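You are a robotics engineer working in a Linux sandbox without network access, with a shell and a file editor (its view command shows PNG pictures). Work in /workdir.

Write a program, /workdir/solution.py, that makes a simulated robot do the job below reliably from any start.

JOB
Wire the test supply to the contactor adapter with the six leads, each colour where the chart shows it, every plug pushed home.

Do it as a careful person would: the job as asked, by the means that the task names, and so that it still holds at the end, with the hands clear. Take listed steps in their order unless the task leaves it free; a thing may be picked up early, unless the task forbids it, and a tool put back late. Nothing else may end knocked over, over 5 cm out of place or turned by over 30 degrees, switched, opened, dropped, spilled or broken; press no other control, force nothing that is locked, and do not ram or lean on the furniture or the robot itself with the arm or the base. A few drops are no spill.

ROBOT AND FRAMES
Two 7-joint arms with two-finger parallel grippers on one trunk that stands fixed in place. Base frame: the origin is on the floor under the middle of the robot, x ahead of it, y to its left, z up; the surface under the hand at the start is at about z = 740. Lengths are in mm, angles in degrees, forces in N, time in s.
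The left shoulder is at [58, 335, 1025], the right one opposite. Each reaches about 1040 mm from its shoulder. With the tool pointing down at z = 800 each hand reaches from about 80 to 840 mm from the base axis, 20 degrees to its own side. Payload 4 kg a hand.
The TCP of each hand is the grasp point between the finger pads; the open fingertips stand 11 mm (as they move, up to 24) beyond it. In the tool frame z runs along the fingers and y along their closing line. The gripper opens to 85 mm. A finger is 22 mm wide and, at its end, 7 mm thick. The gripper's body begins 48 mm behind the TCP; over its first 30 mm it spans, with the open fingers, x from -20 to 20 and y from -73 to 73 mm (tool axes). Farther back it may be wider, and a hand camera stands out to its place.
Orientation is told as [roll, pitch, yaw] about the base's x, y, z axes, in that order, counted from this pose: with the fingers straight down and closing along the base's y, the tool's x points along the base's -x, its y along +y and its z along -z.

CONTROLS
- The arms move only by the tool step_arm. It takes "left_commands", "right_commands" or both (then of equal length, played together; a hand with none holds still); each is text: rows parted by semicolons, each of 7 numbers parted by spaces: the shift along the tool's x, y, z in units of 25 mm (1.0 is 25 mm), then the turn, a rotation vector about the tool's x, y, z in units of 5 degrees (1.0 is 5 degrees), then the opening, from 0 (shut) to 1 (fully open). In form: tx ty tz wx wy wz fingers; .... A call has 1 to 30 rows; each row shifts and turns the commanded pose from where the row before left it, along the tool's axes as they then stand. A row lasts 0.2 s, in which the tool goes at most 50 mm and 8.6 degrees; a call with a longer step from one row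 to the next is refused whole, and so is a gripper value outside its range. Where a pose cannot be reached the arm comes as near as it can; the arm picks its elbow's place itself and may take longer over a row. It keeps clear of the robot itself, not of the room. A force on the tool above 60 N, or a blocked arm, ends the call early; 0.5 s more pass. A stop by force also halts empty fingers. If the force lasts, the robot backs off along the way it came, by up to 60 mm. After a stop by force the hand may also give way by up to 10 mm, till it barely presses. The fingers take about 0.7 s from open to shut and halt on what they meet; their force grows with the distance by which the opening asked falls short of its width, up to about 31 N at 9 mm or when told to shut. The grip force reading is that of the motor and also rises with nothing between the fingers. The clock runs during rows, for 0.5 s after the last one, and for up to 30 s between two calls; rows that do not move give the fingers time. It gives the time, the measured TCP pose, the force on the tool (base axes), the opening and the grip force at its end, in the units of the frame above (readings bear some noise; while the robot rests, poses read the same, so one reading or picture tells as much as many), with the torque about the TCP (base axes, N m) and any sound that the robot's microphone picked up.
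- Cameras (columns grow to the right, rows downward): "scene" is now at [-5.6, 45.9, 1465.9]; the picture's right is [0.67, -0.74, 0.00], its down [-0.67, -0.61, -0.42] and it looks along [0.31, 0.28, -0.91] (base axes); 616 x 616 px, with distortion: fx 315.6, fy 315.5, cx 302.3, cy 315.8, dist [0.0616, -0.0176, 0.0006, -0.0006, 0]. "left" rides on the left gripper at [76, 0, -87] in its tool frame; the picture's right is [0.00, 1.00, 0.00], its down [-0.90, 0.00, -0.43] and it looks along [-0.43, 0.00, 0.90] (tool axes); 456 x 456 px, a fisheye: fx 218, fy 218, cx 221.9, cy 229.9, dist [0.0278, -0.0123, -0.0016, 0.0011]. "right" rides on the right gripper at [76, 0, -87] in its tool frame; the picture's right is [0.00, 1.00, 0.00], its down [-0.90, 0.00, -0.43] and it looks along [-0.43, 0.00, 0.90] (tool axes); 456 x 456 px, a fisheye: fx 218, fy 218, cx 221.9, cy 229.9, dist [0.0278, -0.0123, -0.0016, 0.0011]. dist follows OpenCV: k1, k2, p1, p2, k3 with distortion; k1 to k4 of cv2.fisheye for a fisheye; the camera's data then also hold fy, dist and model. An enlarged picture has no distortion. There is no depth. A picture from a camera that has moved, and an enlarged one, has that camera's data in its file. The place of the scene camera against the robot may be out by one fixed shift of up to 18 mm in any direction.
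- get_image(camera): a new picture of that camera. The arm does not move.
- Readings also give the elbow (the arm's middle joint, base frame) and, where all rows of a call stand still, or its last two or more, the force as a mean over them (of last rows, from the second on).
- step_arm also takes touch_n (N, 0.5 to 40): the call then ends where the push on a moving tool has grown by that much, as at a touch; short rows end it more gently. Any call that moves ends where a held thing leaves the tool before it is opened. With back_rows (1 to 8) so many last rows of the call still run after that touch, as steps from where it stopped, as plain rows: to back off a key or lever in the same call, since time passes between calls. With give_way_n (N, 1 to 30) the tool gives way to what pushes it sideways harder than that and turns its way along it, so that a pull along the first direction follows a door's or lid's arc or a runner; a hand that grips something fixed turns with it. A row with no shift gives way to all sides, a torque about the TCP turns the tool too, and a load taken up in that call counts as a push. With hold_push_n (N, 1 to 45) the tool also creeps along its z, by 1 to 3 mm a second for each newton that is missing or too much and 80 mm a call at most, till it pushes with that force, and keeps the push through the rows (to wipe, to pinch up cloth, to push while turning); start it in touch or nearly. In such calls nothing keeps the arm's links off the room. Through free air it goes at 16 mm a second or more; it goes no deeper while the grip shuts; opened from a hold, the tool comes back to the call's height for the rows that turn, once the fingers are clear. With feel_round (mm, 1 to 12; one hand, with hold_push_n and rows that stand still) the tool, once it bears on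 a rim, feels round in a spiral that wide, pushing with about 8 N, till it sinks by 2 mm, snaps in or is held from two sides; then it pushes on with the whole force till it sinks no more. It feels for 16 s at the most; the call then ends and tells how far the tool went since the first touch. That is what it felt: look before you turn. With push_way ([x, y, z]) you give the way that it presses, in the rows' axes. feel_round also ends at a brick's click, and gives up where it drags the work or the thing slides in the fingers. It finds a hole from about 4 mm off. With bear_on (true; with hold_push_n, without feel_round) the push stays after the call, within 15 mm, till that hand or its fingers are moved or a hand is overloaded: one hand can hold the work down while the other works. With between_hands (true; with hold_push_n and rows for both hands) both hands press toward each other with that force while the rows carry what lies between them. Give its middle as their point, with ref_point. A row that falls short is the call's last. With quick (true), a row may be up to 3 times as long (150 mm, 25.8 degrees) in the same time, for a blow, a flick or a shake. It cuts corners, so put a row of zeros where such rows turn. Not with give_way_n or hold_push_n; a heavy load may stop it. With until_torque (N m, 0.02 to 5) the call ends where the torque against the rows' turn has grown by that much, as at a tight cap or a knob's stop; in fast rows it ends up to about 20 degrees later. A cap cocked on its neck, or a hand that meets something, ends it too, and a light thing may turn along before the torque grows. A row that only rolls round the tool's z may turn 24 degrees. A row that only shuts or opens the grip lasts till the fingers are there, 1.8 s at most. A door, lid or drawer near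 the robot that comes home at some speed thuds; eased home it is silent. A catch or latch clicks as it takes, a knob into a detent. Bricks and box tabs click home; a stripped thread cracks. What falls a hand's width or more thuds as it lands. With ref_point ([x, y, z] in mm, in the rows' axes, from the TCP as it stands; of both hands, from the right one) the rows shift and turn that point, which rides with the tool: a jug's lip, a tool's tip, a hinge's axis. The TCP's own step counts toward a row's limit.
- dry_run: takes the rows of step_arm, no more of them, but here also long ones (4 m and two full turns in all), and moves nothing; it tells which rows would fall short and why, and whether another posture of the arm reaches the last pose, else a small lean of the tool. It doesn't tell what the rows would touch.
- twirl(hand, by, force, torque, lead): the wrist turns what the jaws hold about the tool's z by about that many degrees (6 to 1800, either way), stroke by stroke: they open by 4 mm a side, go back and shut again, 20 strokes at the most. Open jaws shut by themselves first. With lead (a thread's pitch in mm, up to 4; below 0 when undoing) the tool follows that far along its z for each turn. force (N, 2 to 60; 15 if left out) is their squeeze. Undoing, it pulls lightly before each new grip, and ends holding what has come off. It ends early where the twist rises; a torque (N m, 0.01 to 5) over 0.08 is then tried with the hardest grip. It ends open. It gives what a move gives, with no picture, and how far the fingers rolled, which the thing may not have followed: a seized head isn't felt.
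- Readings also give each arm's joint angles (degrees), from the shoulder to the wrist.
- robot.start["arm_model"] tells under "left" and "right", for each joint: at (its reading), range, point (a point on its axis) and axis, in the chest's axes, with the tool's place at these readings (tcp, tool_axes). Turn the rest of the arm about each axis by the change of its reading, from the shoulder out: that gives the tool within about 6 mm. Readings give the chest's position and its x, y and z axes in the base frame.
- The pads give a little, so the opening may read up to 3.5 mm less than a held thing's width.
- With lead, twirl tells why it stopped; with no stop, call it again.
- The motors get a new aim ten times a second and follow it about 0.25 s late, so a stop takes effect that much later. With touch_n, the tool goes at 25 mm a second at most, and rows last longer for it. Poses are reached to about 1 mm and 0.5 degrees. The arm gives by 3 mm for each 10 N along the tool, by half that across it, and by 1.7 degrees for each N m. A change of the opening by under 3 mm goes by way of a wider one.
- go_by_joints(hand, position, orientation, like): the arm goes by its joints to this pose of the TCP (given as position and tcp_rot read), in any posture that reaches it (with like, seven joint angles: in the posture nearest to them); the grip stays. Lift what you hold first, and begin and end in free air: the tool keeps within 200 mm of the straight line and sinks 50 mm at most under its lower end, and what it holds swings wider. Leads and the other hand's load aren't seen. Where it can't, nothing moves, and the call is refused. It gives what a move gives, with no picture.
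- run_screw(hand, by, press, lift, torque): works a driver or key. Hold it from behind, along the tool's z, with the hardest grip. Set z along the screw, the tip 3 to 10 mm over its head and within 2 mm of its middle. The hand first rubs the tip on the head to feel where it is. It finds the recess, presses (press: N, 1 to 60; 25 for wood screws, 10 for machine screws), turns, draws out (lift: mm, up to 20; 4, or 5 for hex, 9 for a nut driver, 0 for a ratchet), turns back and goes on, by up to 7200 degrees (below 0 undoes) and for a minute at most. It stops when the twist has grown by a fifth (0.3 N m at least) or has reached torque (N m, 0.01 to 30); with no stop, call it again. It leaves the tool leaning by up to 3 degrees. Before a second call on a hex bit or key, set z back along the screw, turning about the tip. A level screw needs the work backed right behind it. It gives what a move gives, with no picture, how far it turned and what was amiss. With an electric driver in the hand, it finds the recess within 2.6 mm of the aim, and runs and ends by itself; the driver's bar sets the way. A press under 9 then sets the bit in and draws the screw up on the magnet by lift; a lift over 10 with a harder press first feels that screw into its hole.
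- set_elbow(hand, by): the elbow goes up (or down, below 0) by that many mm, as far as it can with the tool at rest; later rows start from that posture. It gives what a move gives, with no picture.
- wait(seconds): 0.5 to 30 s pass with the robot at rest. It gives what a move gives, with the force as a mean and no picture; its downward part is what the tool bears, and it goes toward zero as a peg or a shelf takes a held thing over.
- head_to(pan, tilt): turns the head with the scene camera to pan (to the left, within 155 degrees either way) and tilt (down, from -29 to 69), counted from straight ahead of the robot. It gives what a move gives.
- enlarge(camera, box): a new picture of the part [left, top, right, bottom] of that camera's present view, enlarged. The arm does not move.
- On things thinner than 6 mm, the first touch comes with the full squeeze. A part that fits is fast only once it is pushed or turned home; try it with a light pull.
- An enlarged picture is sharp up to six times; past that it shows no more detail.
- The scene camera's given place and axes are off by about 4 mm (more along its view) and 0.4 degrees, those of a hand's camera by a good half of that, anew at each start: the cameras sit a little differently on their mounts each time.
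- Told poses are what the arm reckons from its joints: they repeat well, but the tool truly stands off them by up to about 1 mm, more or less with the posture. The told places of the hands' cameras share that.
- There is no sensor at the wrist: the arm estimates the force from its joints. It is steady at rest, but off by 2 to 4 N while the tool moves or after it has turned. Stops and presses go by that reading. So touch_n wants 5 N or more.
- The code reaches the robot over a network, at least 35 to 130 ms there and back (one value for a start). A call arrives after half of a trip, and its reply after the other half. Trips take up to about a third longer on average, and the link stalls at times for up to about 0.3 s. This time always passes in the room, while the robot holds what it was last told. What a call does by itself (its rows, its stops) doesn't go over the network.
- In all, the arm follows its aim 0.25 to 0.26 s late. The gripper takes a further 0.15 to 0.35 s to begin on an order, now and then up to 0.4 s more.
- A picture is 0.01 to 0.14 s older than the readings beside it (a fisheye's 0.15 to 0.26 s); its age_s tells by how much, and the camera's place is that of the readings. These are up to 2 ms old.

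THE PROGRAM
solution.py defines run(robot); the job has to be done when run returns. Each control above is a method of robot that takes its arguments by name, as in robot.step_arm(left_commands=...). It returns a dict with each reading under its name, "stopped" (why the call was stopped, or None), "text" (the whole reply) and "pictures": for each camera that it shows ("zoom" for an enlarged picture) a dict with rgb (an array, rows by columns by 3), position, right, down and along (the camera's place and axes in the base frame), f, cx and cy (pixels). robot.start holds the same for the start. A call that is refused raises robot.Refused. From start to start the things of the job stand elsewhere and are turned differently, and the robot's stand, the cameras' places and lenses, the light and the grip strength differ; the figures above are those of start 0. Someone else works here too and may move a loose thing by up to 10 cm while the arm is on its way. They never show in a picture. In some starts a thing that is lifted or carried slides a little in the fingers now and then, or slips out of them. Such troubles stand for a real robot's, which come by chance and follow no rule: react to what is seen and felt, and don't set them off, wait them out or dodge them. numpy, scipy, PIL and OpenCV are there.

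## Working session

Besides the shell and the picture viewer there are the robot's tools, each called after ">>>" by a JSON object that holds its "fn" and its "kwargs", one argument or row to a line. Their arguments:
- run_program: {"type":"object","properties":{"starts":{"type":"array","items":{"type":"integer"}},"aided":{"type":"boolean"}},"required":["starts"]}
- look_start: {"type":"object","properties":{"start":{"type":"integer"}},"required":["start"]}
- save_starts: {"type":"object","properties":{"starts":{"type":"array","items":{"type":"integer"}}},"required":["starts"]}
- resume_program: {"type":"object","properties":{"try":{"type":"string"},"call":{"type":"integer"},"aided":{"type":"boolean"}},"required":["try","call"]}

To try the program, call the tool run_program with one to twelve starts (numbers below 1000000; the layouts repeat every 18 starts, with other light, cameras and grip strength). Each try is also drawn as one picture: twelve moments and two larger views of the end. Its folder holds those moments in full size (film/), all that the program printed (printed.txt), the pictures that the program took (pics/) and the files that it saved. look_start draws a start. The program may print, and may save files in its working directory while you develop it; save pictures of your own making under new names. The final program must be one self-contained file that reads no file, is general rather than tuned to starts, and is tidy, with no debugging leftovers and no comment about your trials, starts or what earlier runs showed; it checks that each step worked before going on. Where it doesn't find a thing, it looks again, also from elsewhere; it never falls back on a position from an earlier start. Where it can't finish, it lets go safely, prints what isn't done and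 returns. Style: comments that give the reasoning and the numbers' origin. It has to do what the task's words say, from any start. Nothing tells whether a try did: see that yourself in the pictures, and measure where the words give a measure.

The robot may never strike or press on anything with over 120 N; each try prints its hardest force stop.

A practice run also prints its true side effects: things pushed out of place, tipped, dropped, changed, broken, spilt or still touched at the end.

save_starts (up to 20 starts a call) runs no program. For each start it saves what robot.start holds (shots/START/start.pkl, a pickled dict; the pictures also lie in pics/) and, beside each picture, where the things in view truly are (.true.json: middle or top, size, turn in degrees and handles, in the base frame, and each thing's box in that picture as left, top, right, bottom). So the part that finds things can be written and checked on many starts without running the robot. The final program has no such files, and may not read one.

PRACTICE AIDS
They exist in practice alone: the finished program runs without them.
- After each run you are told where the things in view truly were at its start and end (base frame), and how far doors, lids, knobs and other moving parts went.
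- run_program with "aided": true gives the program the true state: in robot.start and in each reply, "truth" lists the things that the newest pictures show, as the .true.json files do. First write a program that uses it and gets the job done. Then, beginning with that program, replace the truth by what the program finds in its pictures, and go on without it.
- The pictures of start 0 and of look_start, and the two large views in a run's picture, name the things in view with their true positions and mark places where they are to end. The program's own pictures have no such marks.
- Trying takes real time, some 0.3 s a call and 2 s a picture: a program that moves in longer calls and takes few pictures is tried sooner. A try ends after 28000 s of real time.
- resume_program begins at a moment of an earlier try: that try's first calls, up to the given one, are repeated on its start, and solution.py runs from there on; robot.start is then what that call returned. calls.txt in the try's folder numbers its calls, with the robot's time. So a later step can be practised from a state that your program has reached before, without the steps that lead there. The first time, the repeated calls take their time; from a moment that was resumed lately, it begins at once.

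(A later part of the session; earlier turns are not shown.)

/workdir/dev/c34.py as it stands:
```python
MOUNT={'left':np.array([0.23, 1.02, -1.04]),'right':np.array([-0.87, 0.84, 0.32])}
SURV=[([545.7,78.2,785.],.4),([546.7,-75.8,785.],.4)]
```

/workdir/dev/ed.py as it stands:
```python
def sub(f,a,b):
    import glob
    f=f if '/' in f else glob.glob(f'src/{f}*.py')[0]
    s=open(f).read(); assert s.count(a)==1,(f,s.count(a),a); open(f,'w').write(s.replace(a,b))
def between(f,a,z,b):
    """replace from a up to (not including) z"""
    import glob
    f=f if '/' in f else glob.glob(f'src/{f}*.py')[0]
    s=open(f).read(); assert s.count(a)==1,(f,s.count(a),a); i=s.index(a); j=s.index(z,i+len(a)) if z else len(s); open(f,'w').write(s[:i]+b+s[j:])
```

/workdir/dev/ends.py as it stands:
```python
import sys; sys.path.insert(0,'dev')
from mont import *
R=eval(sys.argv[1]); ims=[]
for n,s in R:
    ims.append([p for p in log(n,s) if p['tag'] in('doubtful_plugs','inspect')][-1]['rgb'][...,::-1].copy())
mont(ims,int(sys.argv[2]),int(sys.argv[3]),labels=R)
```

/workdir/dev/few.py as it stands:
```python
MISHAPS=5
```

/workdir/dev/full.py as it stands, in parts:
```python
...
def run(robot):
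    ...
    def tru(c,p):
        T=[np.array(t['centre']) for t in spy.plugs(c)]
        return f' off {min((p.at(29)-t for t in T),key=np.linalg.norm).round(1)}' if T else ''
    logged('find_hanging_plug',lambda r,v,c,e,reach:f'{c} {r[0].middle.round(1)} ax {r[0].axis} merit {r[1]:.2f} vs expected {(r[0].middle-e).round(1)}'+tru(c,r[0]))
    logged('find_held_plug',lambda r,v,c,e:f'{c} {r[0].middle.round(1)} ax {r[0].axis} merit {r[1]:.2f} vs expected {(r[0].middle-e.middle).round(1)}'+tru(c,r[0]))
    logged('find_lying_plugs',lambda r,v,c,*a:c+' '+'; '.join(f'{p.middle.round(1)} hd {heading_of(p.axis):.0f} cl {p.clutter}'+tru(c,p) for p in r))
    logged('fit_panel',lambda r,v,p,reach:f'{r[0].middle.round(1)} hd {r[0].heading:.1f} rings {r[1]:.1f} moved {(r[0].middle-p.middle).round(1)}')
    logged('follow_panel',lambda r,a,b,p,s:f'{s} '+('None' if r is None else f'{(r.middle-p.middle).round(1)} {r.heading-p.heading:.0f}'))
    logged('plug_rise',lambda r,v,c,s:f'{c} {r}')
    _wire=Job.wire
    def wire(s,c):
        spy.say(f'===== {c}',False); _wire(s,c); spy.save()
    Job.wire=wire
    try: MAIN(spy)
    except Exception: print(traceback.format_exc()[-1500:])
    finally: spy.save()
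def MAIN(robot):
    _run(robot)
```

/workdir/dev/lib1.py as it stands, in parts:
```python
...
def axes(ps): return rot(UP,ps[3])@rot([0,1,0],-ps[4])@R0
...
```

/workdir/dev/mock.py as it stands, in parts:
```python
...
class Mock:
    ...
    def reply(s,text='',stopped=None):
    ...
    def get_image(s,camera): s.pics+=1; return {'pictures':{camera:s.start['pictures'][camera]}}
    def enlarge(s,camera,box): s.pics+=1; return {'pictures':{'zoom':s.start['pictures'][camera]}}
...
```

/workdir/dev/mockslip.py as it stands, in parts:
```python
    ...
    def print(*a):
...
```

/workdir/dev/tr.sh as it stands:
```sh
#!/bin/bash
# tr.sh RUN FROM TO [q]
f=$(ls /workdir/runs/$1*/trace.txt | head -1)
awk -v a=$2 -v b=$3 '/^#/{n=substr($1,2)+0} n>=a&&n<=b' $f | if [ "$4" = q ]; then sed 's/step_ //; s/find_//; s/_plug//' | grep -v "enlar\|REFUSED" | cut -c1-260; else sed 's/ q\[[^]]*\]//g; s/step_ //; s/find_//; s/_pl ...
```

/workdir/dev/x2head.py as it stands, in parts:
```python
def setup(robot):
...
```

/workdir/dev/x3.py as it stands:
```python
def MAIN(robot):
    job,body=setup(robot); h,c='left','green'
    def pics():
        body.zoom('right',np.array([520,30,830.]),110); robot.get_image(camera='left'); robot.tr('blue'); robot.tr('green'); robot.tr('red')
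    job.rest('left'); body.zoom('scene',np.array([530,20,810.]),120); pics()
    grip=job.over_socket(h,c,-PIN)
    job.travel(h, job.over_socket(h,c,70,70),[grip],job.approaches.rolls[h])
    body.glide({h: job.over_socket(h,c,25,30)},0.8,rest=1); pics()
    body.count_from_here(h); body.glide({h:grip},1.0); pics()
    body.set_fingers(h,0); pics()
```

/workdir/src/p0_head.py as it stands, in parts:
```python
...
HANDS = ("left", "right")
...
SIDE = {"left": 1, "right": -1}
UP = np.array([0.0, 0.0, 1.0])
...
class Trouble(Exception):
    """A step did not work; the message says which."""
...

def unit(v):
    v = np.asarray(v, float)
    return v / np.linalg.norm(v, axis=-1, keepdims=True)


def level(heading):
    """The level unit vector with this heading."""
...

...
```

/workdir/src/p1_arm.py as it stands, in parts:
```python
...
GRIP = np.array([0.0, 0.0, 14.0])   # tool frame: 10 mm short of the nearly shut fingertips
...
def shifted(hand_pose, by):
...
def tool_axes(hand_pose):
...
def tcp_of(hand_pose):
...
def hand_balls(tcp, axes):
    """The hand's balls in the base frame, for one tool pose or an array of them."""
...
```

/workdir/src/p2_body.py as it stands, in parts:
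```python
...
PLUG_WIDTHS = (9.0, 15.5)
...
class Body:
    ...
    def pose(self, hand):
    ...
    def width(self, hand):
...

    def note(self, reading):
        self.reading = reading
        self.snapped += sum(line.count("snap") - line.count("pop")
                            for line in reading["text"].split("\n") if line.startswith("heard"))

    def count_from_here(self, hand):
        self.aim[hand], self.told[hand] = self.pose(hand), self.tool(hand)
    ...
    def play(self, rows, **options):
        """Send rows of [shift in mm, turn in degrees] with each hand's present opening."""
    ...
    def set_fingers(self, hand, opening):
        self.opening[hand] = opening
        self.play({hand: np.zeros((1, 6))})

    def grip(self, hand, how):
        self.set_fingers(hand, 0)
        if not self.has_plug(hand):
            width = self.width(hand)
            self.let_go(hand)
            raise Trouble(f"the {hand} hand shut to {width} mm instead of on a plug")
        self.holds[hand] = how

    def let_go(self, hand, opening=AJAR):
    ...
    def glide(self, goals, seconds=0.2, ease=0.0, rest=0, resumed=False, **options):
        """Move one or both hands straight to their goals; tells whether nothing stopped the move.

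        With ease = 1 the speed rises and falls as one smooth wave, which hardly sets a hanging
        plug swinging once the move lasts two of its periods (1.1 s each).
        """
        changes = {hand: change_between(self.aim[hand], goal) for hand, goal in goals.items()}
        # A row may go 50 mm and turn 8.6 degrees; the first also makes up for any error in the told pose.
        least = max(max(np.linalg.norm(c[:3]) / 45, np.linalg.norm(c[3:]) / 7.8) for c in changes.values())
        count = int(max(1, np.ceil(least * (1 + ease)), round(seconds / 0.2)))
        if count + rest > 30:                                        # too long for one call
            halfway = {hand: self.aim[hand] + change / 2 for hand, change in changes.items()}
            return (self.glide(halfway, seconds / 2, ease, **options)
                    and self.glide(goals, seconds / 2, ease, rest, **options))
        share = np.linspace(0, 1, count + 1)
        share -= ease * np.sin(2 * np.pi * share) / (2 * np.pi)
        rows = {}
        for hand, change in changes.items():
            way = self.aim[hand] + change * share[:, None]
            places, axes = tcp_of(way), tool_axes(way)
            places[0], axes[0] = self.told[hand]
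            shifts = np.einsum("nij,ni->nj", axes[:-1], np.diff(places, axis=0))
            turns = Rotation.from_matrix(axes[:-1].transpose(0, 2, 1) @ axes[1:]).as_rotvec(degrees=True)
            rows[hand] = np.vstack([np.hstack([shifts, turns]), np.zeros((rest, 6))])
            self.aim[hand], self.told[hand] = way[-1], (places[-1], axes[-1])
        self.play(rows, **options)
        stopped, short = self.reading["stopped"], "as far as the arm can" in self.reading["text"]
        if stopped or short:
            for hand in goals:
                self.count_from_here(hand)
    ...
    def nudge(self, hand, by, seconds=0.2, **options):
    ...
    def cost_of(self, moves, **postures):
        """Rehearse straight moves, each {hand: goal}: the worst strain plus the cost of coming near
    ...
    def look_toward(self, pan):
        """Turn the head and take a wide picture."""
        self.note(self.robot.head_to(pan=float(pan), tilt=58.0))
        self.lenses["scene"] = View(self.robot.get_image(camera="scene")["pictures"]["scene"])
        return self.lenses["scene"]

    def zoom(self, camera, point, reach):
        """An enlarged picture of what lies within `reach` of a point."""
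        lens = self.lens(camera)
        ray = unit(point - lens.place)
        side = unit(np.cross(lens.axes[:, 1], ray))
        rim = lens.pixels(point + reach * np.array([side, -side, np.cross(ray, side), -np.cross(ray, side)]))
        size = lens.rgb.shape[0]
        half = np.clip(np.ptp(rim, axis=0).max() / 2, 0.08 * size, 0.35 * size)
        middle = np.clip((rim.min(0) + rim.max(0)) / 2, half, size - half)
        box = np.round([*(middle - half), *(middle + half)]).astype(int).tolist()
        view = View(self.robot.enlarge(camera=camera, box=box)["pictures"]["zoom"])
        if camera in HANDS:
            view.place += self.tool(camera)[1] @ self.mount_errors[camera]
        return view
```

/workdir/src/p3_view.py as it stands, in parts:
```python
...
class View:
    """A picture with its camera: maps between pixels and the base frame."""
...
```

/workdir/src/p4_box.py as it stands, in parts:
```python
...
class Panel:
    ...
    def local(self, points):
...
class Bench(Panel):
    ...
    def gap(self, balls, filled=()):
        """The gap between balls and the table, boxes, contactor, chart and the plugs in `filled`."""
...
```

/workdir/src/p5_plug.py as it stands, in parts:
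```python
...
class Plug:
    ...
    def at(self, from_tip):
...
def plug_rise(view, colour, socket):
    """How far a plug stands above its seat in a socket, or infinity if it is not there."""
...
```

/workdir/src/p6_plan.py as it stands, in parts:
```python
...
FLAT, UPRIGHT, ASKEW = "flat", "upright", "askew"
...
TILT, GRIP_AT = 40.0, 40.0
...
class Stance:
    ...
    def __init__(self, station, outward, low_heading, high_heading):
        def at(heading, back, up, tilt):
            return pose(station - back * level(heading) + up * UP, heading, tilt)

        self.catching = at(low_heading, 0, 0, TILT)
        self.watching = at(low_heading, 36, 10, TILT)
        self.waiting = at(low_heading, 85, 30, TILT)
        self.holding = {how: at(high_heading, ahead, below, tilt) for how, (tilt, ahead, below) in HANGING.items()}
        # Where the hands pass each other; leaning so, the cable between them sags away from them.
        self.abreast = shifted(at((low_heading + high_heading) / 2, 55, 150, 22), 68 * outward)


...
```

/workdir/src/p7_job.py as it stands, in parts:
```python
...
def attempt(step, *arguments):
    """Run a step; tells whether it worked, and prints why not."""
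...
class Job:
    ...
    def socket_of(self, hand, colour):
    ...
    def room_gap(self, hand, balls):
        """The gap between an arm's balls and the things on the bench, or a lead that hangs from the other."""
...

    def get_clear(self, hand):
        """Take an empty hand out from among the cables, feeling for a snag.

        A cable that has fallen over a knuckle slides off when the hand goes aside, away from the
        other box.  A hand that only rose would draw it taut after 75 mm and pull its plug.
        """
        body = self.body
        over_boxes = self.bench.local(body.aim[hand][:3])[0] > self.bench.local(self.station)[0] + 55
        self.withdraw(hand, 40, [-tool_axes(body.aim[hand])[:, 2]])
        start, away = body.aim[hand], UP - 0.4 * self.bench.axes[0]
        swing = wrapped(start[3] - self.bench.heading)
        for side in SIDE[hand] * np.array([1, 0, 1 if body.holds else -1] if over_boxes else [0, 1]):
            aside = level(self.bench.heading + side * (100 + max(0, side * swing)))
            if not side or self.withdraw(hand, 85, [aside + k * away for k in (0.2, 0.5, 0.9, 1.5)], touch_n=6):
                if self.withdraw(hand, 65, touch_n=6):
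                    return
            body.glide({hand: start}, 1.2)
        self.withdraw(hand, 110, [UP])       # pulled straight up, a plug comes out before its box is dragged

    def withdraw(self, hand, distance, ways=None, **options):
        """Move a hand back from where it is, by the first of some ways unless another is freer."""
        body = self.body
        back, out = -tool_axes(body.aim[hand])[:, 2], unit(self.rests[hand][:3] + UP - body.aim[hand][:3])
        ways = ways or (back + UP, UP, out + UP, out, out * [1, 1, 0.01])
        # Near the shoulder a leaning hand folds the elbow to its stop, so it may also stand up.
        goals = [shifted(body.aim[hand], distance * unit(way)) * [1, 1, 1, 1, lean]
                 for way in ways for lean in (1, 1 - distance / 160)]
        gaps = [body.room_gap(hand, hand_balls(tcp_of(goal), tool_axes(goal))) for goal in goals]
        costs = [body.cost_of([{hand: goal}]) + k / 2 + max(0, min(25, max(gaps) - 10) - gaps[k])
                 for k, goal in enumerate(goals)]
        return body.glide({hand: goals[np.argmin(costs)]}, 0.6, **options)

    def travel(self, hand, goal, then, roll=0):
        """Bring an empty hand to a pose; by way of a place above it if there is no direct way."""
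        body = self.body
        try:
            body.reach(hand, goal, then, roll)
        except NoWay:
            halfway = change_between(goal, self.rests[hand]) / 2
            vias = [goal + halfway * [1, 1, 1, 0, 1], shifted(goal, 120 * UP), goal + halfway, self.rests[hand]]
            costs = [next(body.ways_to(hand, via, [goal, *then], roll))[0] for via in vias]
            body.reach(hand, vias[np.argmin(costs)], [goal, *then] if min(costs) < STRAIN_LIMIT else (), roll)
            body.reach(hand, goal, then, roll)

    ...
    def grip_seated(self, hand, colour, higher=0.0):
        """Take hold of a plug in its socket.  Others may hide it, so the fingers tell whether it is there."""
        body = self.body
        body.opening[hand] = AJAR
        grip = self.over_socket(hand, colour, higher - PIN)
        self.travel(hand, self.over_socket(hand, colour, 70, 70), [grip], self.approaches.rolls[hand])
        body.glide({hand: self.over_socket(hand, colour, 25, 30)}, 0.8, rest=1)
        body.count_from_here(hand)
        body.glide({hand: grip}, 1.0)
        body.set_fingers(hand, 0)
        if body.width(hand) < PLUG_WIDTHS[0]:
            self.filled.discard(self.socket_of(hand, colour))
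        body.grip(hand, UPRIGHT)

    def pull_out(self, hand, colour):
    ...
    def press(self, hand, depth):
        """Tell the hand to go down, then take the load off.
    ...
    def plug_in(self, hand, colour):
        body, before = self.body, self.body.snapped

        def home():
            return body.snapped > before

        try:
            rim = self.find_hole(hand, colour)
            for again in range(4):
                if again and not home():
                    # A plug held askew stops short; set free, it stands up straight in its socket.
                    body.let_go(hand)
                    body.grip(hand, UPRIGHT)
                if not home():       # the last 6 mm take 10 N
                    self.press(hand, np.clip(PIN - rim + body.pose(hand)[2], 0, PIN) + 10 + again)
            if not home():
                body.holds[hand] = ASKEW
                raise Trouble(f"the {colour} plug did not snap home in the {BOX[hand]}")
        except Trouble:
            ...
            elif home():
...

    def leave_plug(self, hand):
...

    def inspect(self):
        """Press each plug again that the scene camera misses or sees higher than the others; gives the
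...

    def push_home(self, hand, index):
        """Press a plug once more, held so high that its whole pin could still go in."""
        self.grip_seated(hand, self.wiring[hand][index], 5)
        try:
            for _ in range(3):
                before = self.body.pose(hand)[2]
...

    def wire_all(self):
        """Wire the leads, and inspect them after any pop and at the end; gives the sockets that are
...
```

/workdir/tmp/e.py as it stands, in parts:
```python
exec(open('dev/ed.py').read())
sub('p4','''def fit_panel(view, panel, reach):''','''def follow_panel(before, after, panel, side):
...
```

```bash
cd /workdir && python3 - <<'E'
exec(open('dev/ed.py').read())
sub('p2','''    def note(self, reading):
        self.reading = reading
        self.snapped += sum(line.count("snap") - line.count("pop")
                            for line in reading["text"].split("\\n") if line.startswith("heard"))
''','''    def listen(self, reply):
        self.snapped += sum(line.count("snap") - line.count("pop")
                            for line in reply["text"].split("\\n") if line.startswith("heard"))
        return reply

    def note(self, reading):
        self.reading = self.listen(reading)
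''')
sub('p2','''View(self.robot.get_image(camera="scene")["pictures"]["scene"])''','''View(self.listen(self.robot.get_image(camera="scene"))["pictures"]["scene"])''')
sub('p2','''View(self.robot.enlarge(camera=camera, box=box)["pictures"]["zoom"])''','''View(self.listen(self.robot.enlarge(camera=camera, box=box))["pictures"]["zoom"])''')
sub('p2','''        self.play({hand: np.zeros((1, 6))})
''','''        self.play({hand: np.zeros((1, 6))})
        if self.reading["stopped"]:
            self.count_from_here(hand)
''')
sub('p6','''        # Where the hands pass each other;''','''        self.overlooking = shifted(at(low_heading, 0, 160, 35), 70 * outward)
        # Where the hands pass each other;''')
between('p7','''    def inspect(self''','''    def push_home(self''','''    def measure_rises(self, camera, rises):
        """Add to each plug's list how far above the others a camera sees it."""
        if camera in HANDS:
            self.travel(camera, self.stances[camera].overlooking, (), self.approaches.rolls[camera])
        panels = self.bench.panels if camera in HANDS else self.surveyed
        view = self.body.zoom(camera, np.mean([panel.middle for panel in panels.values()], 0) + 25 * UP, 150)
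        seen = [plug_rise(view, self.wiring[hand][index], panels[hand].sockets[index]) for hand, index in rises]
        for socket, rise in zip(rises, seen):
            rises[socket].append(rise - np.median([0, *filter(np.isfinite, seen)]))

    def inspect(self):
        """Look at the seated plugs and press the doubtful ones again; gives the sockets where that failed.

        A picture gives a rise to about 1 mm unless something hides the plug, so one view of it
        in its seat clears a plug, except while a pop is unexplained.
        """
        body, rises = self.body, {socket: [] for socket in self.filled}

        def doubtful(socket):
            if body.snapped < len(self.filled):
                return max(rises[socket]) > 2
            return np.abs(rises[socket]).min() > 4

        if attempt(self.rest, *HANDS):
            attempt(self.follow_boxes)
        self.measure_rises("scene", rises)
        for hand in HANDS:
            if any(map(doubtful, rises)):
                attempt(self.measure_rises, hand, rises)
                attempt(self.rest, hand)
        return {socket for socket in sorted(rises, key=lambda s: -np.clip(rises[s], 0, 9).sum())
                if doubtful(socket) and not attempt(self.push_home, *socket)}

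''')
sub('p7','''        self.grip_seated(hand, self.wiring[hand][index], 5)
        try:
            for _ in range(3):''','''        try:
            self.grip_seated(hand, self.wiring[hand][index], 5)
            for _ in range(3):''')
sub('dev/full.py',"f'{c} {r}')","f'{c} {r:.1f}')")
sub('dev/ends.py',"in('doubtful_plugs','inspect')]","in('doubtful_plugs','measure_rises') and p['cam']=='scene']")
open('dev/x3.py','w').write('''def MAIN(robot):
    job,body=setup(robot)
    print(job.wire_all(), body.snapped)
''')
E
dev/mk.sh dev/full.py dev/few.py dev/c34.py dev/x2head.py dev/x3.py
```

```text
(no output)
```

>>> {"fn": "resume_program", "kwargs": {
  "try": "026_start34",
  "call": 468,
  "aided": true
}}

```text
start 34: the program ran to its end; ended at 1114 s after 337 calls; force stops 0; side effects: green test lead is still touched; picture: runs/032_start34/film.png
truly, at the start (base frame, mm): red lead middle [306.0, 235.0, 743.0]; red plug middle [403.0, 286.0, 746.0], turned -74.0 degrees; red plug middle [415.0, 244.0, 746.0], turned -74.0 degrees; grey lead middle [250.0, 86.0, 744.0]; grey plug middle [324.0, 166.0, 746.0], turned -55.0 degrees; grey plug middle [352.0, 129.0, 746.0], turned -55.0 degrees; green lead middle [281.0, 79.0, 744.0]; green plug middle [391.0, 80.0, 746.0], turned -101.0 degrees; green plug middle [383.0, 36.0, 746.0], turned -100.0 degrees; brown lead middle [292.0, -78.0, 743.0]; brown plug middle [395.0, -41.0, 746.0], turned -82.0 degrees; brown plug middle [401.0, -84.0, 746.0], turned -82.0 degrees; blue lead middle [291.0, -124.0, 746.0]; blue plug middle [394.0, -112.0, 747.0], turned 104.0 degrees; blue plug middle [391.0, -153.0, 746.0], turned 67.0 degrees; black lead middle [283.0, -212.0, 743.0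]
truly, at the end (base frame, mm): red lead middle [536.0, -18.0, 856.0]; red plug middle [469.0, 69.0, 800.0], turned -115.0 degrees; red plug middle [508.0, -120.0, 800.0], turned -114.0 degrees; grey lead middle [591.0, -7.0, 845.0]; grey plug middle [518.0, 56.0, 800.0], turned -119.0 degrees; grey plug middle [559.0, -80.0, 800.0], turned -95.0 degrees; green lead middle [512.0, 86.0, 883.0]; green plug middle [511.0, -34.0, 801.0], turned -48.0 degrees; green plug middle [481.0, 111.0, 802.0], turned -148.0 degrees; brown lead middle [582.0, 57.0, 833.0]; brown plug middle [561.0, -38.0, 800.0], turned -99.0 degrees; brown plug middle [539.0, 137.0, 800.0], turned -65.0 degrees; blue lead middle [510.0, 33.0, 826.0]; blue plug middle [491.0, 150.0, 800.0], turned 115.0 degrees; blue plug middle [509.0, -78.0, 805.0], turned 90.0 degrees; black lead middle [586.0, -16.0, 845.0]
refused: row 1 steps farther than a row can; nothing moved.
#82 Setback: a move was refused: row 1 steps farther than a row can; nothing moved.
#83 Setback: a move was refused: row 1 steps farther than a row can; nothing moved.
#84 Setback: a move was refused: row 1 steps farther than a row can; nothing moved.
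#84 Setback: a move was refused: row 1 steps farther than a row can; nothing moved.
#85 Setback: a move was refused: row 1 steps farther than a row can; nothing moved.
#85 Setback: a move was refused: row 1 steps farther than a row can; nothing moved.
#91 Setback: a move was refused: row 1 steps farther than a row can; nothing moved.
#92 Setback: a move was refused: row 1 steps farther than a row can; nothing moved.
#93 Setback: a move was refused: row 1 steps farther than a row can; nothing moved.
#94 Setback: a move was refused: row 1 steps farther than a row can; nothing moved.
#95 Setback: a move was refused: row 1 steps farther than a row can; nothing moved.
#95 Setback: a move was refused: row 1 steps farther than a row can; nothing moved.
#96 Setback: a move was refused: row 1 steps farther than a row can; nothing moved.
#96 Setback: a move was refused: row 1 steps farther than a row can; nothing moved.
#102 Setback: a move was refused: row 1 steps farther than a row can; nothing moved.
#103 Setback: a move was refused: row 1 steps farther than a row can; nothing moved.
#104 Setback: a move was refused: row 1 steps farther than a row can; nothing moved.
#105 Setback: a move was refused: row 1 steps farther than a row can; nothing moved.
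#106 Setback: a move was refused: row 1 steps farther than a row can; nothing moved.
#106 Setback: a move was refused: row 1 steps farther than a row can; nothing moved.
#107 Setback: a move was refused: row 1 steps farther than a row can; nothing moved.
#107 Setback: a move was refused: row 1 steps farther than a row can; nothing moved.
#113 Setback: a move was refused: row 1 steps farther than a row can; nothing moved.
#114 Setback: a move was refused: row 1 steps farther than a row can; nothing moved.
#115 Setback: a move was refused: row 1 steps farther than a row can; nothing moved.
#116 Setback: a move was refused: row 1 steps farther than a row can; nothing moved.
#117 Setback: a move was refused: row 1 steps farther than a row can; nothing moved.
#117 Setback: a move was refused: row 1 steps farther than a row can; nothing moved.
#117 [('left', 0), ('left', 1), ('left', 2), ('left', 4), ('left', 5)] 12
```

```bash
cd /workdir && r=$(ls runs | tail -1); echo $r; grep -v plug_rise runs/$r/trace.txt | sed 's/ q\[[^]]*\]//g' | cut -c1-170 | tail -n +4 | head -50; grep plug_rise runs/$r/trace.txt | awk '{printf "%s %s, ",$2,$3; if(NR%12==0)print ""}'; python3 dev/mont.py ${r:0:3} "'rises'" 3 500
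```

```text
032_start34
#4 [27|759.0] step_ reach<rest | r [378.4,-447.6,1184.4] [0,160] F[-0.1,0.3,-0.9] w22.8
#5 [32|760.3] step_ withdraw<get_clear | l [474.3,67.9,850.9] [-40,0] F[0.0,-0.1,-0.5] w23.5
#6 [48|764.7] step_ withdraw<get_clear | l [458.5,146.9,869.1] [-18,0] F[-0.7,-1.1,0.1] w23.5 !! stopped in row 3 (left hand): the force on the tool changed by as much as
#7 [54|766.6] step_ get_clear<rest | l [474.8,68.4,849.9] [-40,1] F[-0.6,-0.7,0.5] w23.5
#8 [64|769.9] step_ withdraw<get_clear | l [452.7,69.1,910.0] [-40,1] F[0.8,0.9,-0.9] w23.5
#9 [76|772.5] go_by by_joints<reach | l [497.5,155.7,929.7] [-25,49] F[-0.9,-6.5,-7.0] w23.5 !! stops so far: 1 !! stopped (left hand): the arm was blocked; the commanded
>>> Setback: the left arm stopped on its way.
#10 [78|772.5] enlar measure_rises<inspect pic3
   REFUSED step_arm ['reach', 'travel'] {'left_commands': '0.21513 -0.19172 -0.31554 -2.12989 -0.14290 1.9846'} row 1 steps farther than a row can; nothing moved
   REFUSED step_arm ['reach', 'travel'] {'left_commands': '0.08160 -0.26721 -0.58775 -2.12989 -0.14290 1.9846'} row 1 steps farther than a row can; nothing moved
>>> Setback: a move was refused: row 1 steps farther than a row can; nothing moved.
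   REFUSED step_arm ['reach', 'rest'] {'left_commands': '-0.22772 0.08502 -0.23074 -2.86097 -0.09579 0.5142'} row 1 steps farther than a row can; nothing moved
   REFUSED step_arm ['withdraw', 'rest'] {'left_commands': '-0.20811 -0.37144 -0.99955 -2.50306 -0.13682 1.246'} row 1 steps farther than a row can; nothing moved
>>> Setback: a move was refused: row 1 steps farther than a row can; nothing moved.
#11 [103|780.0] step_ reach<travel | r [401.5,-261.2,1100.9] [0,-95] F[0.2,-2.5,0.2] w22.8 !! stops so far: 1
#12 [117|784.5] step_ reach<travel | r [415.4,-77.0,1014.8] [-35,10] F[0.8,-5.5,0.5] w22.8 !! stops so far: 1
#13 [119|784.5] enlar measure_rises<attempt pic4
#14 [136|790.0] step_ reach<rest | r [401.9,-261.8,1100.9] [0,-95] F[1.6,-1.3,-1.1] w22.8 !! stops so far: 1
#15 [149|794.2] step_ reach<rest | r [379.1,-446.9,1184.1] [0,160] F[0.8,0.5,-1.0] w22.8 !! stops so far: 1
   REFUSED step_arm ['reach', 'travel'] {'left_commands': '0.36047 -0.33791 -0.00268 -2.15090 -0.25595 1.9357'} row 1 steps farther than a row can; nothing moved
   REFUSED step_arm ['reach', 'travel'] {'left_commands': '0.19225 -0.43603 -0.33282 -2.21236 -0.25650 1.9858'} row 1 steps farther than a row can; nothing moved
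#16 [158|796.6] step_ set_fingers<let_go | l [496.3,155.0,930.5] [-26,50] F[-0.2,-5.4,-7.0] w23.5 !! stops so far: 1
   REFUSED step_arm ['reach', 'rest'] {'left_commands': '-0.22934 0.07963 -0.22872 -2.93134 -0.10634 0.5698'} row 1 steps farther than a row can; nothing moved
   REFUSED step_arm ['withdraw', 'rest'] {'left_commands': '-0.20905 -0.38148 -0.99668 -2.56810 -0.14652 1.300'} row 1 steps farther than a row can; nothing moved
>>> Setback: a move was refused: row 1 steps farther than a row can; nothing moved.
   REFUSED step_arm ['reach', 'travel'] {'left_commands': '0.61839 -0.30237 -0.10774 -2.17660 -0.31203 2.0495'} row 1 steps farther than a row can; nothing moved
   REFUSED step_arm ['reach', 'travel'] {'left_commands': '0.39953 -0.42828 -0.54685 -2.17660 -0.31203 2.0495'} row 1 steps farther than a row can; nothing moved
#17 [168|799.5] step_ set_fingers<let_go | l [496.3,155.0,930.5] [-26,50] F[0.0,-5.6,-7.1] w23.5 !! stops so far: 1
   REFUSED step_arm ['reach', 'rest'] {'left_commands': '-0.22940 0.07956 -0.22867 -2.93134 -0.10634 0.5698'} row 1 steps farther than a row can; nothing moved
   REFUSED step_arm ['withdraw', 'rest'] {'left_commands': '-0.20905 -0.38148 -0.99668 -2.56810 -0.14652 1.300'} row 1 steps farther than a row can; nothing moved
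>>> Setback: a move was refused: row 1 steps farther than a row can; nothing moved.
   REFUSED step_arm ['reach', 'travel'] {'left_commands': '0.31262 -0.27403 0.01917 -2.19711 -0.28046 2.01309'} row 1 steps farther than a row can; nothing moved
   REFUSED step_arm ['reach', 'travel'] {'left_commands': '0.12339 -0.38289 -0.36049 -2.19711 -0.28046 2.0130'} row 1 steps farther than a row can; nothing moved
#18 [179|802.5] step_ set_fingers<let_go | l [496.3,155.0,930.5] [-26,50] F[0.3,-6.1,-6.8] w23.5 !! stops so far: 1
   REFUSED step_arm ['reach', 'rest'] {'left_commands': '-0.22940 0.07956 -0.22867 -2.93134 -0.10634 0.5698'} row 1 steps farther than a row can; nothing moved
   REFUSED step_arm ['withdraw', 'rest'] {'left_commands': '-0.20905 -0.38148 -0.99668 -2.56810 -0.14652 1.300'} row 1 steps farther than a row can; nothing moved
>>> Setback: a move was refused: row 1 steps farther than a row can; nothing moved.
   REFUSED step_arm ['reach', 'travel'] {'left_commands': '0.41905 -0.15431 -0.06822 -2.19711 -0.28046 2.0130'} row 1 steps farther than a row can; nothing moved
   REFUSED step_arm ['reach', 'travel'] {'left_commands': '0.22983 -0.26317 -0.44787 -2.19711 -0.28046 2.0130'} row 1 steps farther than a row can; nothing moved
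#19 [189|805.4] step_ set_fingers<let_go | l [496.4,155.0,930.5] [-26,50] F[0.1,-6.2,-6.6] w23.5 !! stops so far: 1
   REFUSED step_arm ['reach', 'rest'] {'left_commands': '-0.22940 0.07956 -0.22867 -2.93134 -0.10634 0.5698'} row 1 steps farther than a row can; nothing moved
   REFUSED step_arm ['withdraw', 'rest'] {'left_commands': '-0.20905 -0.38148 -0.99668 -2.56810 -0.14652 1.300'} row 1 steps farther than a row can; nothing moved
>>> Setback: a move was refused: row 1 steps farther than a row can; nothing moved.
#20 [205|810.1] step_ reach<travel | r [408.7,-264.7,1047.5] [0,-100] F[0.6,-2.0,-0.3] w22.8 !! stops so far: 1
#21 [220|815.1] step_ reach<travel | r [430.2,-81.7,908.2] [-40,-1] F[0.6,-5.1,2.3] w22.8 !! stops so far: 1
#22 [226|816.9] step_ grip_seated<push_home | r [469.4,-81.9,863.0] [-40,-1] F[2.7,-5.3,1.6] w22.8 !! stops so far: 1
#23 [231|818.5] step_ grip_seated<push_home | r [499.3,-84.3,825.7] [-40,0] F[1.3,-6.5,2.3] w22.8 !! stops so far: 1
#24 [235|819.8] step_ set_fingers<grip_seated | r [498.5,-80.5,826.5] [-40,0] F[1.0,-1.5,1.7] w13.3 !! stops so far: 1
#25 [238|820.6] step_ set_fingers<grip | r [498.5,-80.5,826.5] [-40,0] F[1.0,-1.5,1.7] w13.3 !! stops so far: 1
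#26 [243|821.9] step_ nudge<press | r [497.9,-79.9,821.9] [-41,0] F[-2.0,-2.1,13.2] w12.9 !! stops so far: 1
brown 4.7, grey 12.8, green 0.3, red inf, black inf, black 0.7, green inf, red -0.9, blue inf, blue 12.8, brown inf, grey 2.4, 
brown 4.0, grey inf, green 7.2, red inf, black inf, black -0.1, green inf, red -1.0, blue 0.5, blue 14.8, brown inf, grey 1.9, 
brown 4.7, grey 13.2, green 2.0, red inf, black inf, black 0.5, green inf, red -1.6, blue inf, blue 5.3, brown inf, grey 2.1, 
brown 0.8, grey inf, green 6.8, red inf, black inf, black -0.6, green inf, red -1.5, blue 8.3, blue 6.5, brown inf, grey 1.4, 
brown 4.7, grey 12.6, green 2.0, red inf, black inf, black 0.4, green inf, red -1.6, blue inf, blue 5.3, brown inf, grey 2.1, 
brown 0.5, grey inf, green 6.7, red inf, black inf, black -0.9, green inf, red -1.6, blue 7.9, blue 6.4, brown inf, grey 1.2, 
brown 4.7, grey 12.8, green 2.0, red inf, black inf, black 0.4, green inf, red -1.5, blue inf, blue 5.3, brown inf, grey 2.1, 
brown 1.3, grey inf, green 7.4, red inf, black inf, black 0.4, green inf, red -1.0, blue 1.1, blue 7.2, brown inf, grey 2.0, 
brown 4.7, grey 12.9, green 2.1, red inf, black inf, black 0.4, green inf, red -1.5, blue inf, blue 5.4, brown inf, grey 2.1, 
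brown 1.0, grey inf, green 7.5, red inf, black inf, black -0.1, green inf, red -1.0, blue 8.4, blue 7.1, brown inf, grey 1.9, 
brown 4.7, grey 12.9, green 2.1, red inf, black inf, black 0.4, green inf, red -1.4, blue inf, blue 5.4, brown inf, grey 2.0, 
brown 1.6, grey inf, green 8.1, red inf, black inf, black 0.6, green inf, red -0.5, blue 1.3, blue 7.6, brown inf, grey 2.5, 
brown 4.7, grey 13.0, green 2.1, red inf, black inf, black 0.4, green inf, red -1.6, blue inf, blue 5.4, brown inf, grey 2.1, 
brown 0.8, grey inf, green 3.4, red inf, black inf, black -1.1, green inf, red -1.8, blue 1.0, blue 6.6, brown inf, grey 1.4, 
brown 4.7, grey 13.0, green 2.1, red inf, black inf, black 0.4, green inf, red -1.7, blue inf, blue 5.4, brown inf, grey 2.1, 
brown 0.4, grey inf, green 2.9, red inf, black inf, black -0.4, green inf, red -2.0, blue -2.1, blue 6.4, brown inf, grey 0.9, 
```

View /workdir/tmp/a.png

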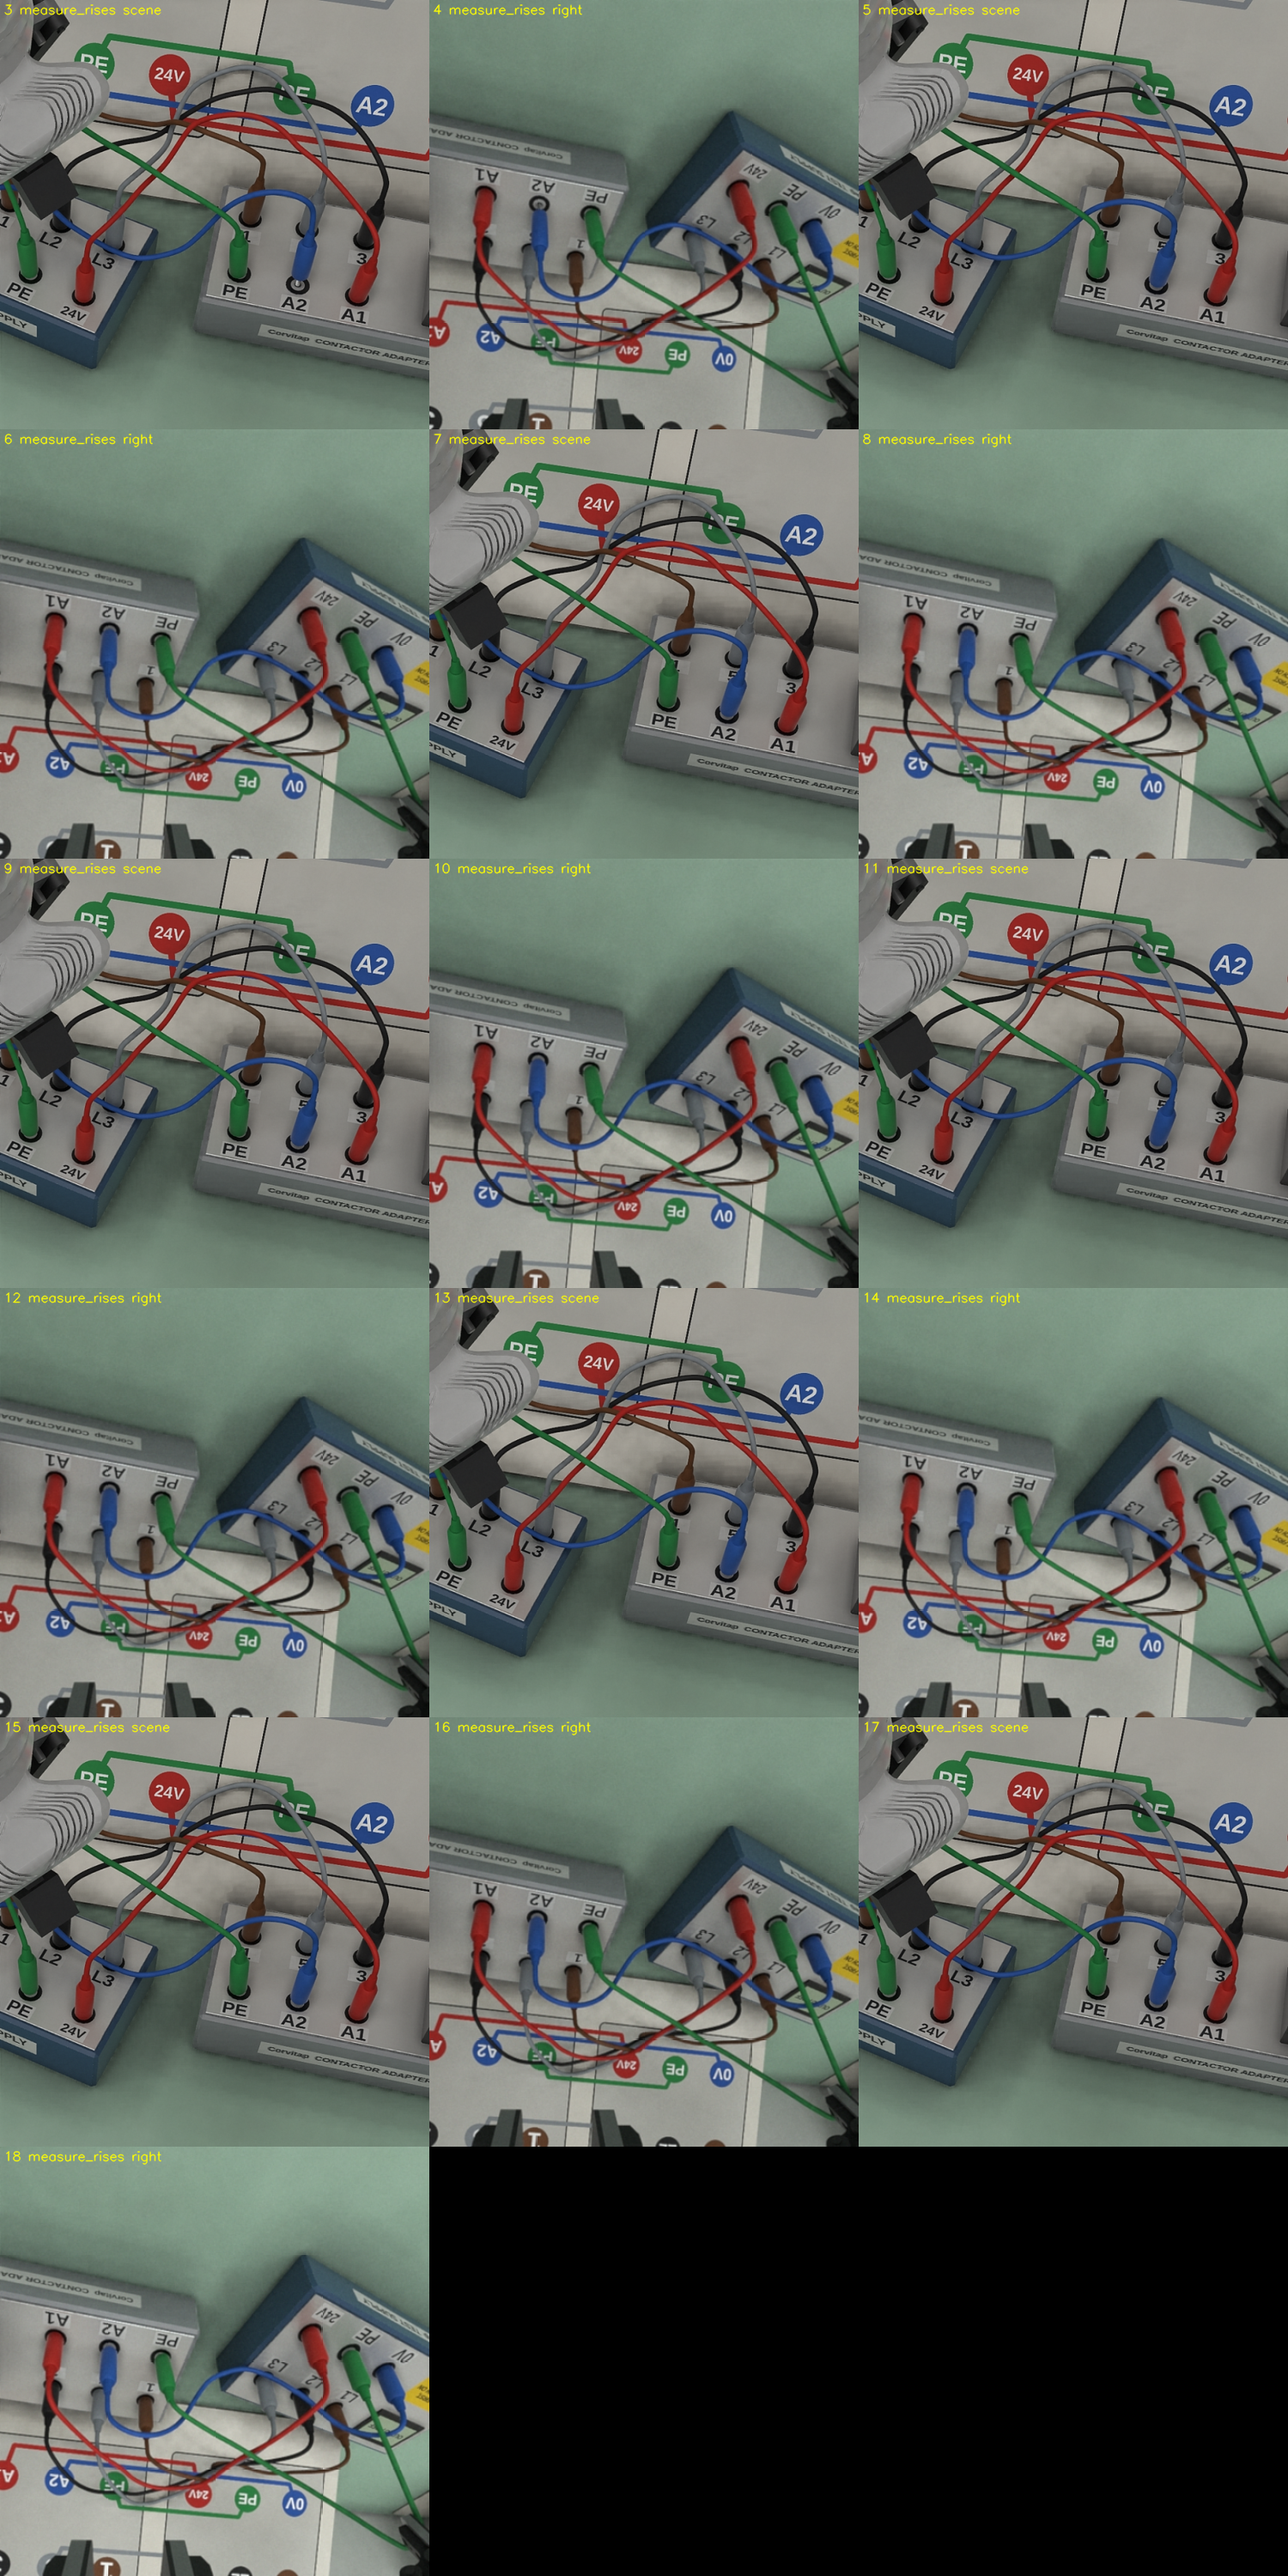

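```bash
cd /workdir && dev/tr.sh 032 22 36 | cut -c1-110; grep -c . runs/032*/trace.txt; dev/tr.sh 032 45 75 | grep "press\|grip" | cut -c1-110
```

```text
#22 [816.9] grip_seated<push_home | r [469.4,-81.9,863.0] [-40,-1] F[2.7,-5.3,1.6] w22.8 !! stops so far: 1
#23 [818.5] grip_seated<push_home | r [499.3,-84.3,825.7] [-40,0] F[1.3,-6.5,2.3] w22.8 !! stops so far: 1
#24 [819.8] set_fingers<grip_seated | r [498.5,-80.5,826.5] [-40,0] F[1.0,-1.5,1.7] w13.3 !! stops so far: 1
#25 [820.6] set_fingers<grip | r [498.5,-80.5,826.5] [-40,0] F[1.0,-1.5,1.7] w13.3 !! stops so far: 1
#26 [821.9] nudge<press | r [497.9,-79.9,821.9] [-41,0] F[-2.0,-2.1,13.2] w12.9 !! stops so far: 1
#27 [822.7] nudge<press | r [498.4,-80.2,822.0] [-40,0] F[1.7,-0.2,1.2] w12.9 !! stops so far: 1
#28 [824.0] nudge<press | r [498.0,-79.6,820.3] [-41,0] F[-3.0,-2.7,19.4] w12.9 !! stops so far: 1
#29 [824.8] nudge<press | r [498.3,-79.7,820.4] [-40,0] F[3.2,0.8,1.9] w12.9 !! stops so far: 1
#30 [826.1] nudge<press | r [497.9,-79.5,819.9] [-41,0] F[-3.9,-3.2,20.9] w12.9 !! stops so far: 1
#31 [826.9] nudge<press | r [498.2,-79.7,820.0] [-40,0] F[3.7,0.5,1.8] w12.9 !! stops so far: 1
#32 [828.6] set_fingers<let_go | r [498.1,-79.8,819.9] [-41,0] F[2.1,-5.1,1.4] w23.5 !! stops so far: 1
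#33 [829.9] withdraw<get_clear | r [472.5,-84.4,850.0] [-40,0] F[1.5,-6.5,0.8] w23.5 !! stops so far: 1
#34 [833.9] withdraw<get_clear | r [456.1,-164.3,869.3] [-19,0] F[-0.4,1.2,1.2] w23.5 !! stops so far: 1
#35 [837.2] withdraw<get_clear | r [445.5,-164.1,933.1] [-19,0] F[-0.8,-0.3,-1.1] w23.5 !! stops so far: 1
#36 [843.4] go_by by_joints<reach | r [379.8,-447.0,1184.0] [0,161] F[-0.3,6.2,-2.5] w23.5 !! stops so far: 1
598
```

```bash
cd /workdir && python3 - <<'E'
exec(open('dev/ed.py').read())
sub('p2','''        # A row may go 50 mm and turn 8.6 degrees; the first also makes up for any error in the told pose.
        least = max(max(np.linalg.norm(c[:3]) / 45, np.linalg.norm(c[3:]) / 7.8) for c in changes.values())
''','''        # After a stop the closing line may be out of level; that is put right on the way.
        skews = {hand: Rotation.from_matrix(tool_axes(self.aim[hand]).T @ self.told[hand][1]).as_rotvec(degrees=True)
                 for hand in goals}
        # A row may go 50 mm and turn 8.6 degrees.
        least = max(max(np.linalg.norm(c[:3]) / 45, (np.linalg.norm(c[3:]) + np.linalg.norm(skews[hand])) / 8)
                    for hand, c in changes.items())
''')
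sub('p2','''            places, axes = tcp_of(way), tool_axes(way)
            places[0], axes[0] = self.told[hand]
''','''            axes = tool_axes(way) @ Rotation.from_rotvec(np.outer(1 - share, skews[hand]), degrees=True).as_matrix()
            places = way[:, :3] - axes @ GRIP
''')
between('p7','''    def get_clear(self''','''    def withdraw(self''','''    def get_clear(self, hand):
        """Take an empty hand out from among the cables, feeling for a snag.

        A cable that has fallen over a knuckle wedges behind it when the hand rises.  It slides off
        when it pulls across the hand: so the hand stays low, stands upright and goes back and aside,
        farther than a loop reaches (140 mm), before it rises.
        """
        body, bench = self.body, self.bench
        if bench.local(body.aim[hand][:3])[0] < bench.local(self.station)[0] + 55:     # not over the boxes
            self.withdraw(hand, 70, touch_n=6)
            return
        self.withdraw(hand, 32, [k * UP - level(body.aim[hand][3]) for k in (0.15, 1.2)], touch_n=8)
        start = body.aim[hand]
        back = np.clip(bench.local(start[:3])[0] + 110, 60, 90) * bench.axes[0]
        for side, tilt in ((1, 0), (0.3, -15), (1 if body.holds else -1, 0), (0, TILT)):
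            aside = 85 * side * SIDE[hand] * bench.axes[1]
            goals = [pose(start[:3] - back + share * aside + up * UP, start[3], tilt)
                     for up in (0, 25, 50) for share in (1, 0.6)]
            if self.take_freest(hand, goals, touch_n=6) and self.withdraw(hand, 110, [UP + aside / 200], touch_n=6):
                return
            body.glide({hand: start}, touch_n=8)
        self.withdraw(hand, 150, [UP])       # pulled straight up, a plug comes out before its box is dragged

    def take_freest(self, hand, goals, **options):
        """Move a hand straight to the first of some goals, unless the way to another is freer."""
        body = self.body
        gaps = [body.room_gap(hand, hand_balls(tcp_of(goal), tool_axes(goal))) for goal in goals]
        costs = [body.cost_of([{hand: goal}]) + k / 2 + max(0, min(25, max(gaps) - 10) - gaps[k])
                 for k, goal in enumerate(goals)]
        return body.glide({hand: goals[np.argmin(costs)]}, 0.6, **options)

''')
between('p7','''        goals = [shifted(body.aim[hand], distance * unit(way))''','''    def travel(self''','''        return self.take_freest(hand, [shifted(body.aim[hand], distance * unit(way)) * [1, 1, 1, 1, lean]
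                                       for way in ways for lean in (1, 1 - distance / 160)], **options)

''')
sub('p7','''        body.set_fingers(hand, 0)
        if body.width(hand) < PLUG_WIDTHS[0]:
            self.filled.discard(self.socket_of(hand, colour))
        body.grip(hand, UPRIGHT)
''','''        try:
            self.grip_in_socket(hand)
        except EmptyHand:
            self.filled.discard(self.socket_of(hand, colour))
            raise

    def grip_in_socket(self, hand):
        """Shut on a plug that cannot give way, and go where it draws the hand: a side load jams the pin."""
        before = self.body.pose(hand)
        self.body.grip(hand, UPRIGHT)
        self.body.nudge(hand, (self.body.pose(hand) - before)[:3] * [1.2, 1.2, 0])
''')
sub('p0','''def unit(v):''','''class EmptyHand(Trouble):
    """The fingers shut farther than a plug lets them."""


def unit(v):''')
sub('p2','''            raise Trouble(f"the {hand} hand shut to {width} mm instead of on a plug")''',
'''            kind = EmptyHand if width <= PLUG_WIDTHS[0] else Trouble
            raise kind(f"the {hand} hand shut to {width} mm instead of on a plug")''')
sub('p7','''                    body.let_go(hand)
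                    body.grip(hand, UPRIGHT)
''','''                    body.let_go(hand)
                    self.grip_in_socket(hand)
''')
between('p7','''        try:
            self.grip_seated(hand, self.wiring[hand][index], 5)''','''        finally:
            self.leave_plug(hand)''','''        body, before = self.body, self.body.snapped
        try:
            self.grip_seated(hand, self.wiring[hand][index], 5)
            for _ in range(4):
                height = body.pose(hand)[2]
                self.press(hand, 12)
                if body.snapped > before or height - body.pose(hand)[2] < 1.5:
                    break
                body.let_go(hand)
                self.grip_in_socket(hand)
''')
open('dev/x4.py','w').write('''def MAIN(robot):
    job,body=setup(robot)
    f=job.take_freest
    def g(*a,**k):
        r=f(*a,**k); body.zoom('right',np.array([470,70,860.]),140); return r
    job.take_freest=g
    job.get_clear('left'); print(body.snapped)
''')
E
dev/mk.sh dev/full.py dev/few.py dev/c34.py dev/x2head.py dev/x4.py
cat > dev/a21.py <<'E'
__name__='x'
exec(open('dev/mock.py').read())
_w=Job.take_freest; N=[0]
def w(s,hand,goals,**o):
    a=s.body.aim[hand].copy(); r=_w(s,hand,goals,**o); b=s.body.aim[hand]
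    if o:
        P=np.linspace(a,b,20); g=s.bench.gap(hand_balls(tcp_of(P),tool_axes(P)),s.filled); N[0]+=1
        if N[0]%3==1: print(hand[0],s.bench.panels[hand].local(a[:3]).round()[:2],round(a[3]-s.bench.heading),end=': ')
        print(((b-a)[:3]@s.bench.axes.T).round(),round(b[4]),f'gap {g[0]:.0f}>{g.min():.0f}',end=' | ' if N[0]%3 else '\n')
    return r
Job.take_freest=w
play(int(sys.argv[1]))
E
export OMP_NUM_THREADS=1; python3 dev/a21.py 16 > tmp/m1.txt & python3 dev/a21.py 0; wait; cat tmp/m1.txt
```

```text
Traceback (most recent call last):
  File "/workdir/dev/a21.py", line 12, in <module>
    play(int(sys.argv[1]))
    ~~~~^^^^^^^^^^^^^^^^^^
  File "<string>", line 107, in play
  File "src/p7_job.py", line 43, in survey
    close = body.zoom("scene", guess.middle, 260)
  File "src/p2_body.py", line 310, in zoom
    view = View(self.listen(self.robot.enlarge(camera=camera, box=box))["pictures"]["zoom"])
                ~~~~~~~~~~~^^^^^^^^^^^^^^^^^^^^^^^^^^^^^^^^^^^^^^^^^^^^
  File "src/p2_body.py", line 74, in listen
    for line in reply["text"].split("\n") if line.startswith("heard"))
                ~~~~~^^^^^^^^
KeyError: 'text'
Traceback (most recent call last):
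  File "/workdir/dev/a21.py", line 12, in <module>
    play(int(sys.argv[1]))
    ~~~~^^^^^^^^^^^^^^^^^^
  File "<string>", line 107, in play
  File "src/p7_job.py", line 43, in survey
    close = body.zoom("scene", guess.middle, 260)
  File "src/p2_body.py", line 310, in zoom
    view = View(self.listen(self.robot.enlarge(camera=camera, box=box))["pictures"]["zoom"])
                ~~~~~~~~~~~^^^^^^^^^^^^^^^^^^^^^^^^^^^^^^^^^^^^^^^^^^^^
  File "src/p2_body.py", line 74, in listen
    for line in reply["text"].split("\n") if line.startswith("heard"))
                ~~~~~^^^^^^^^
KeyError: 'text'
```

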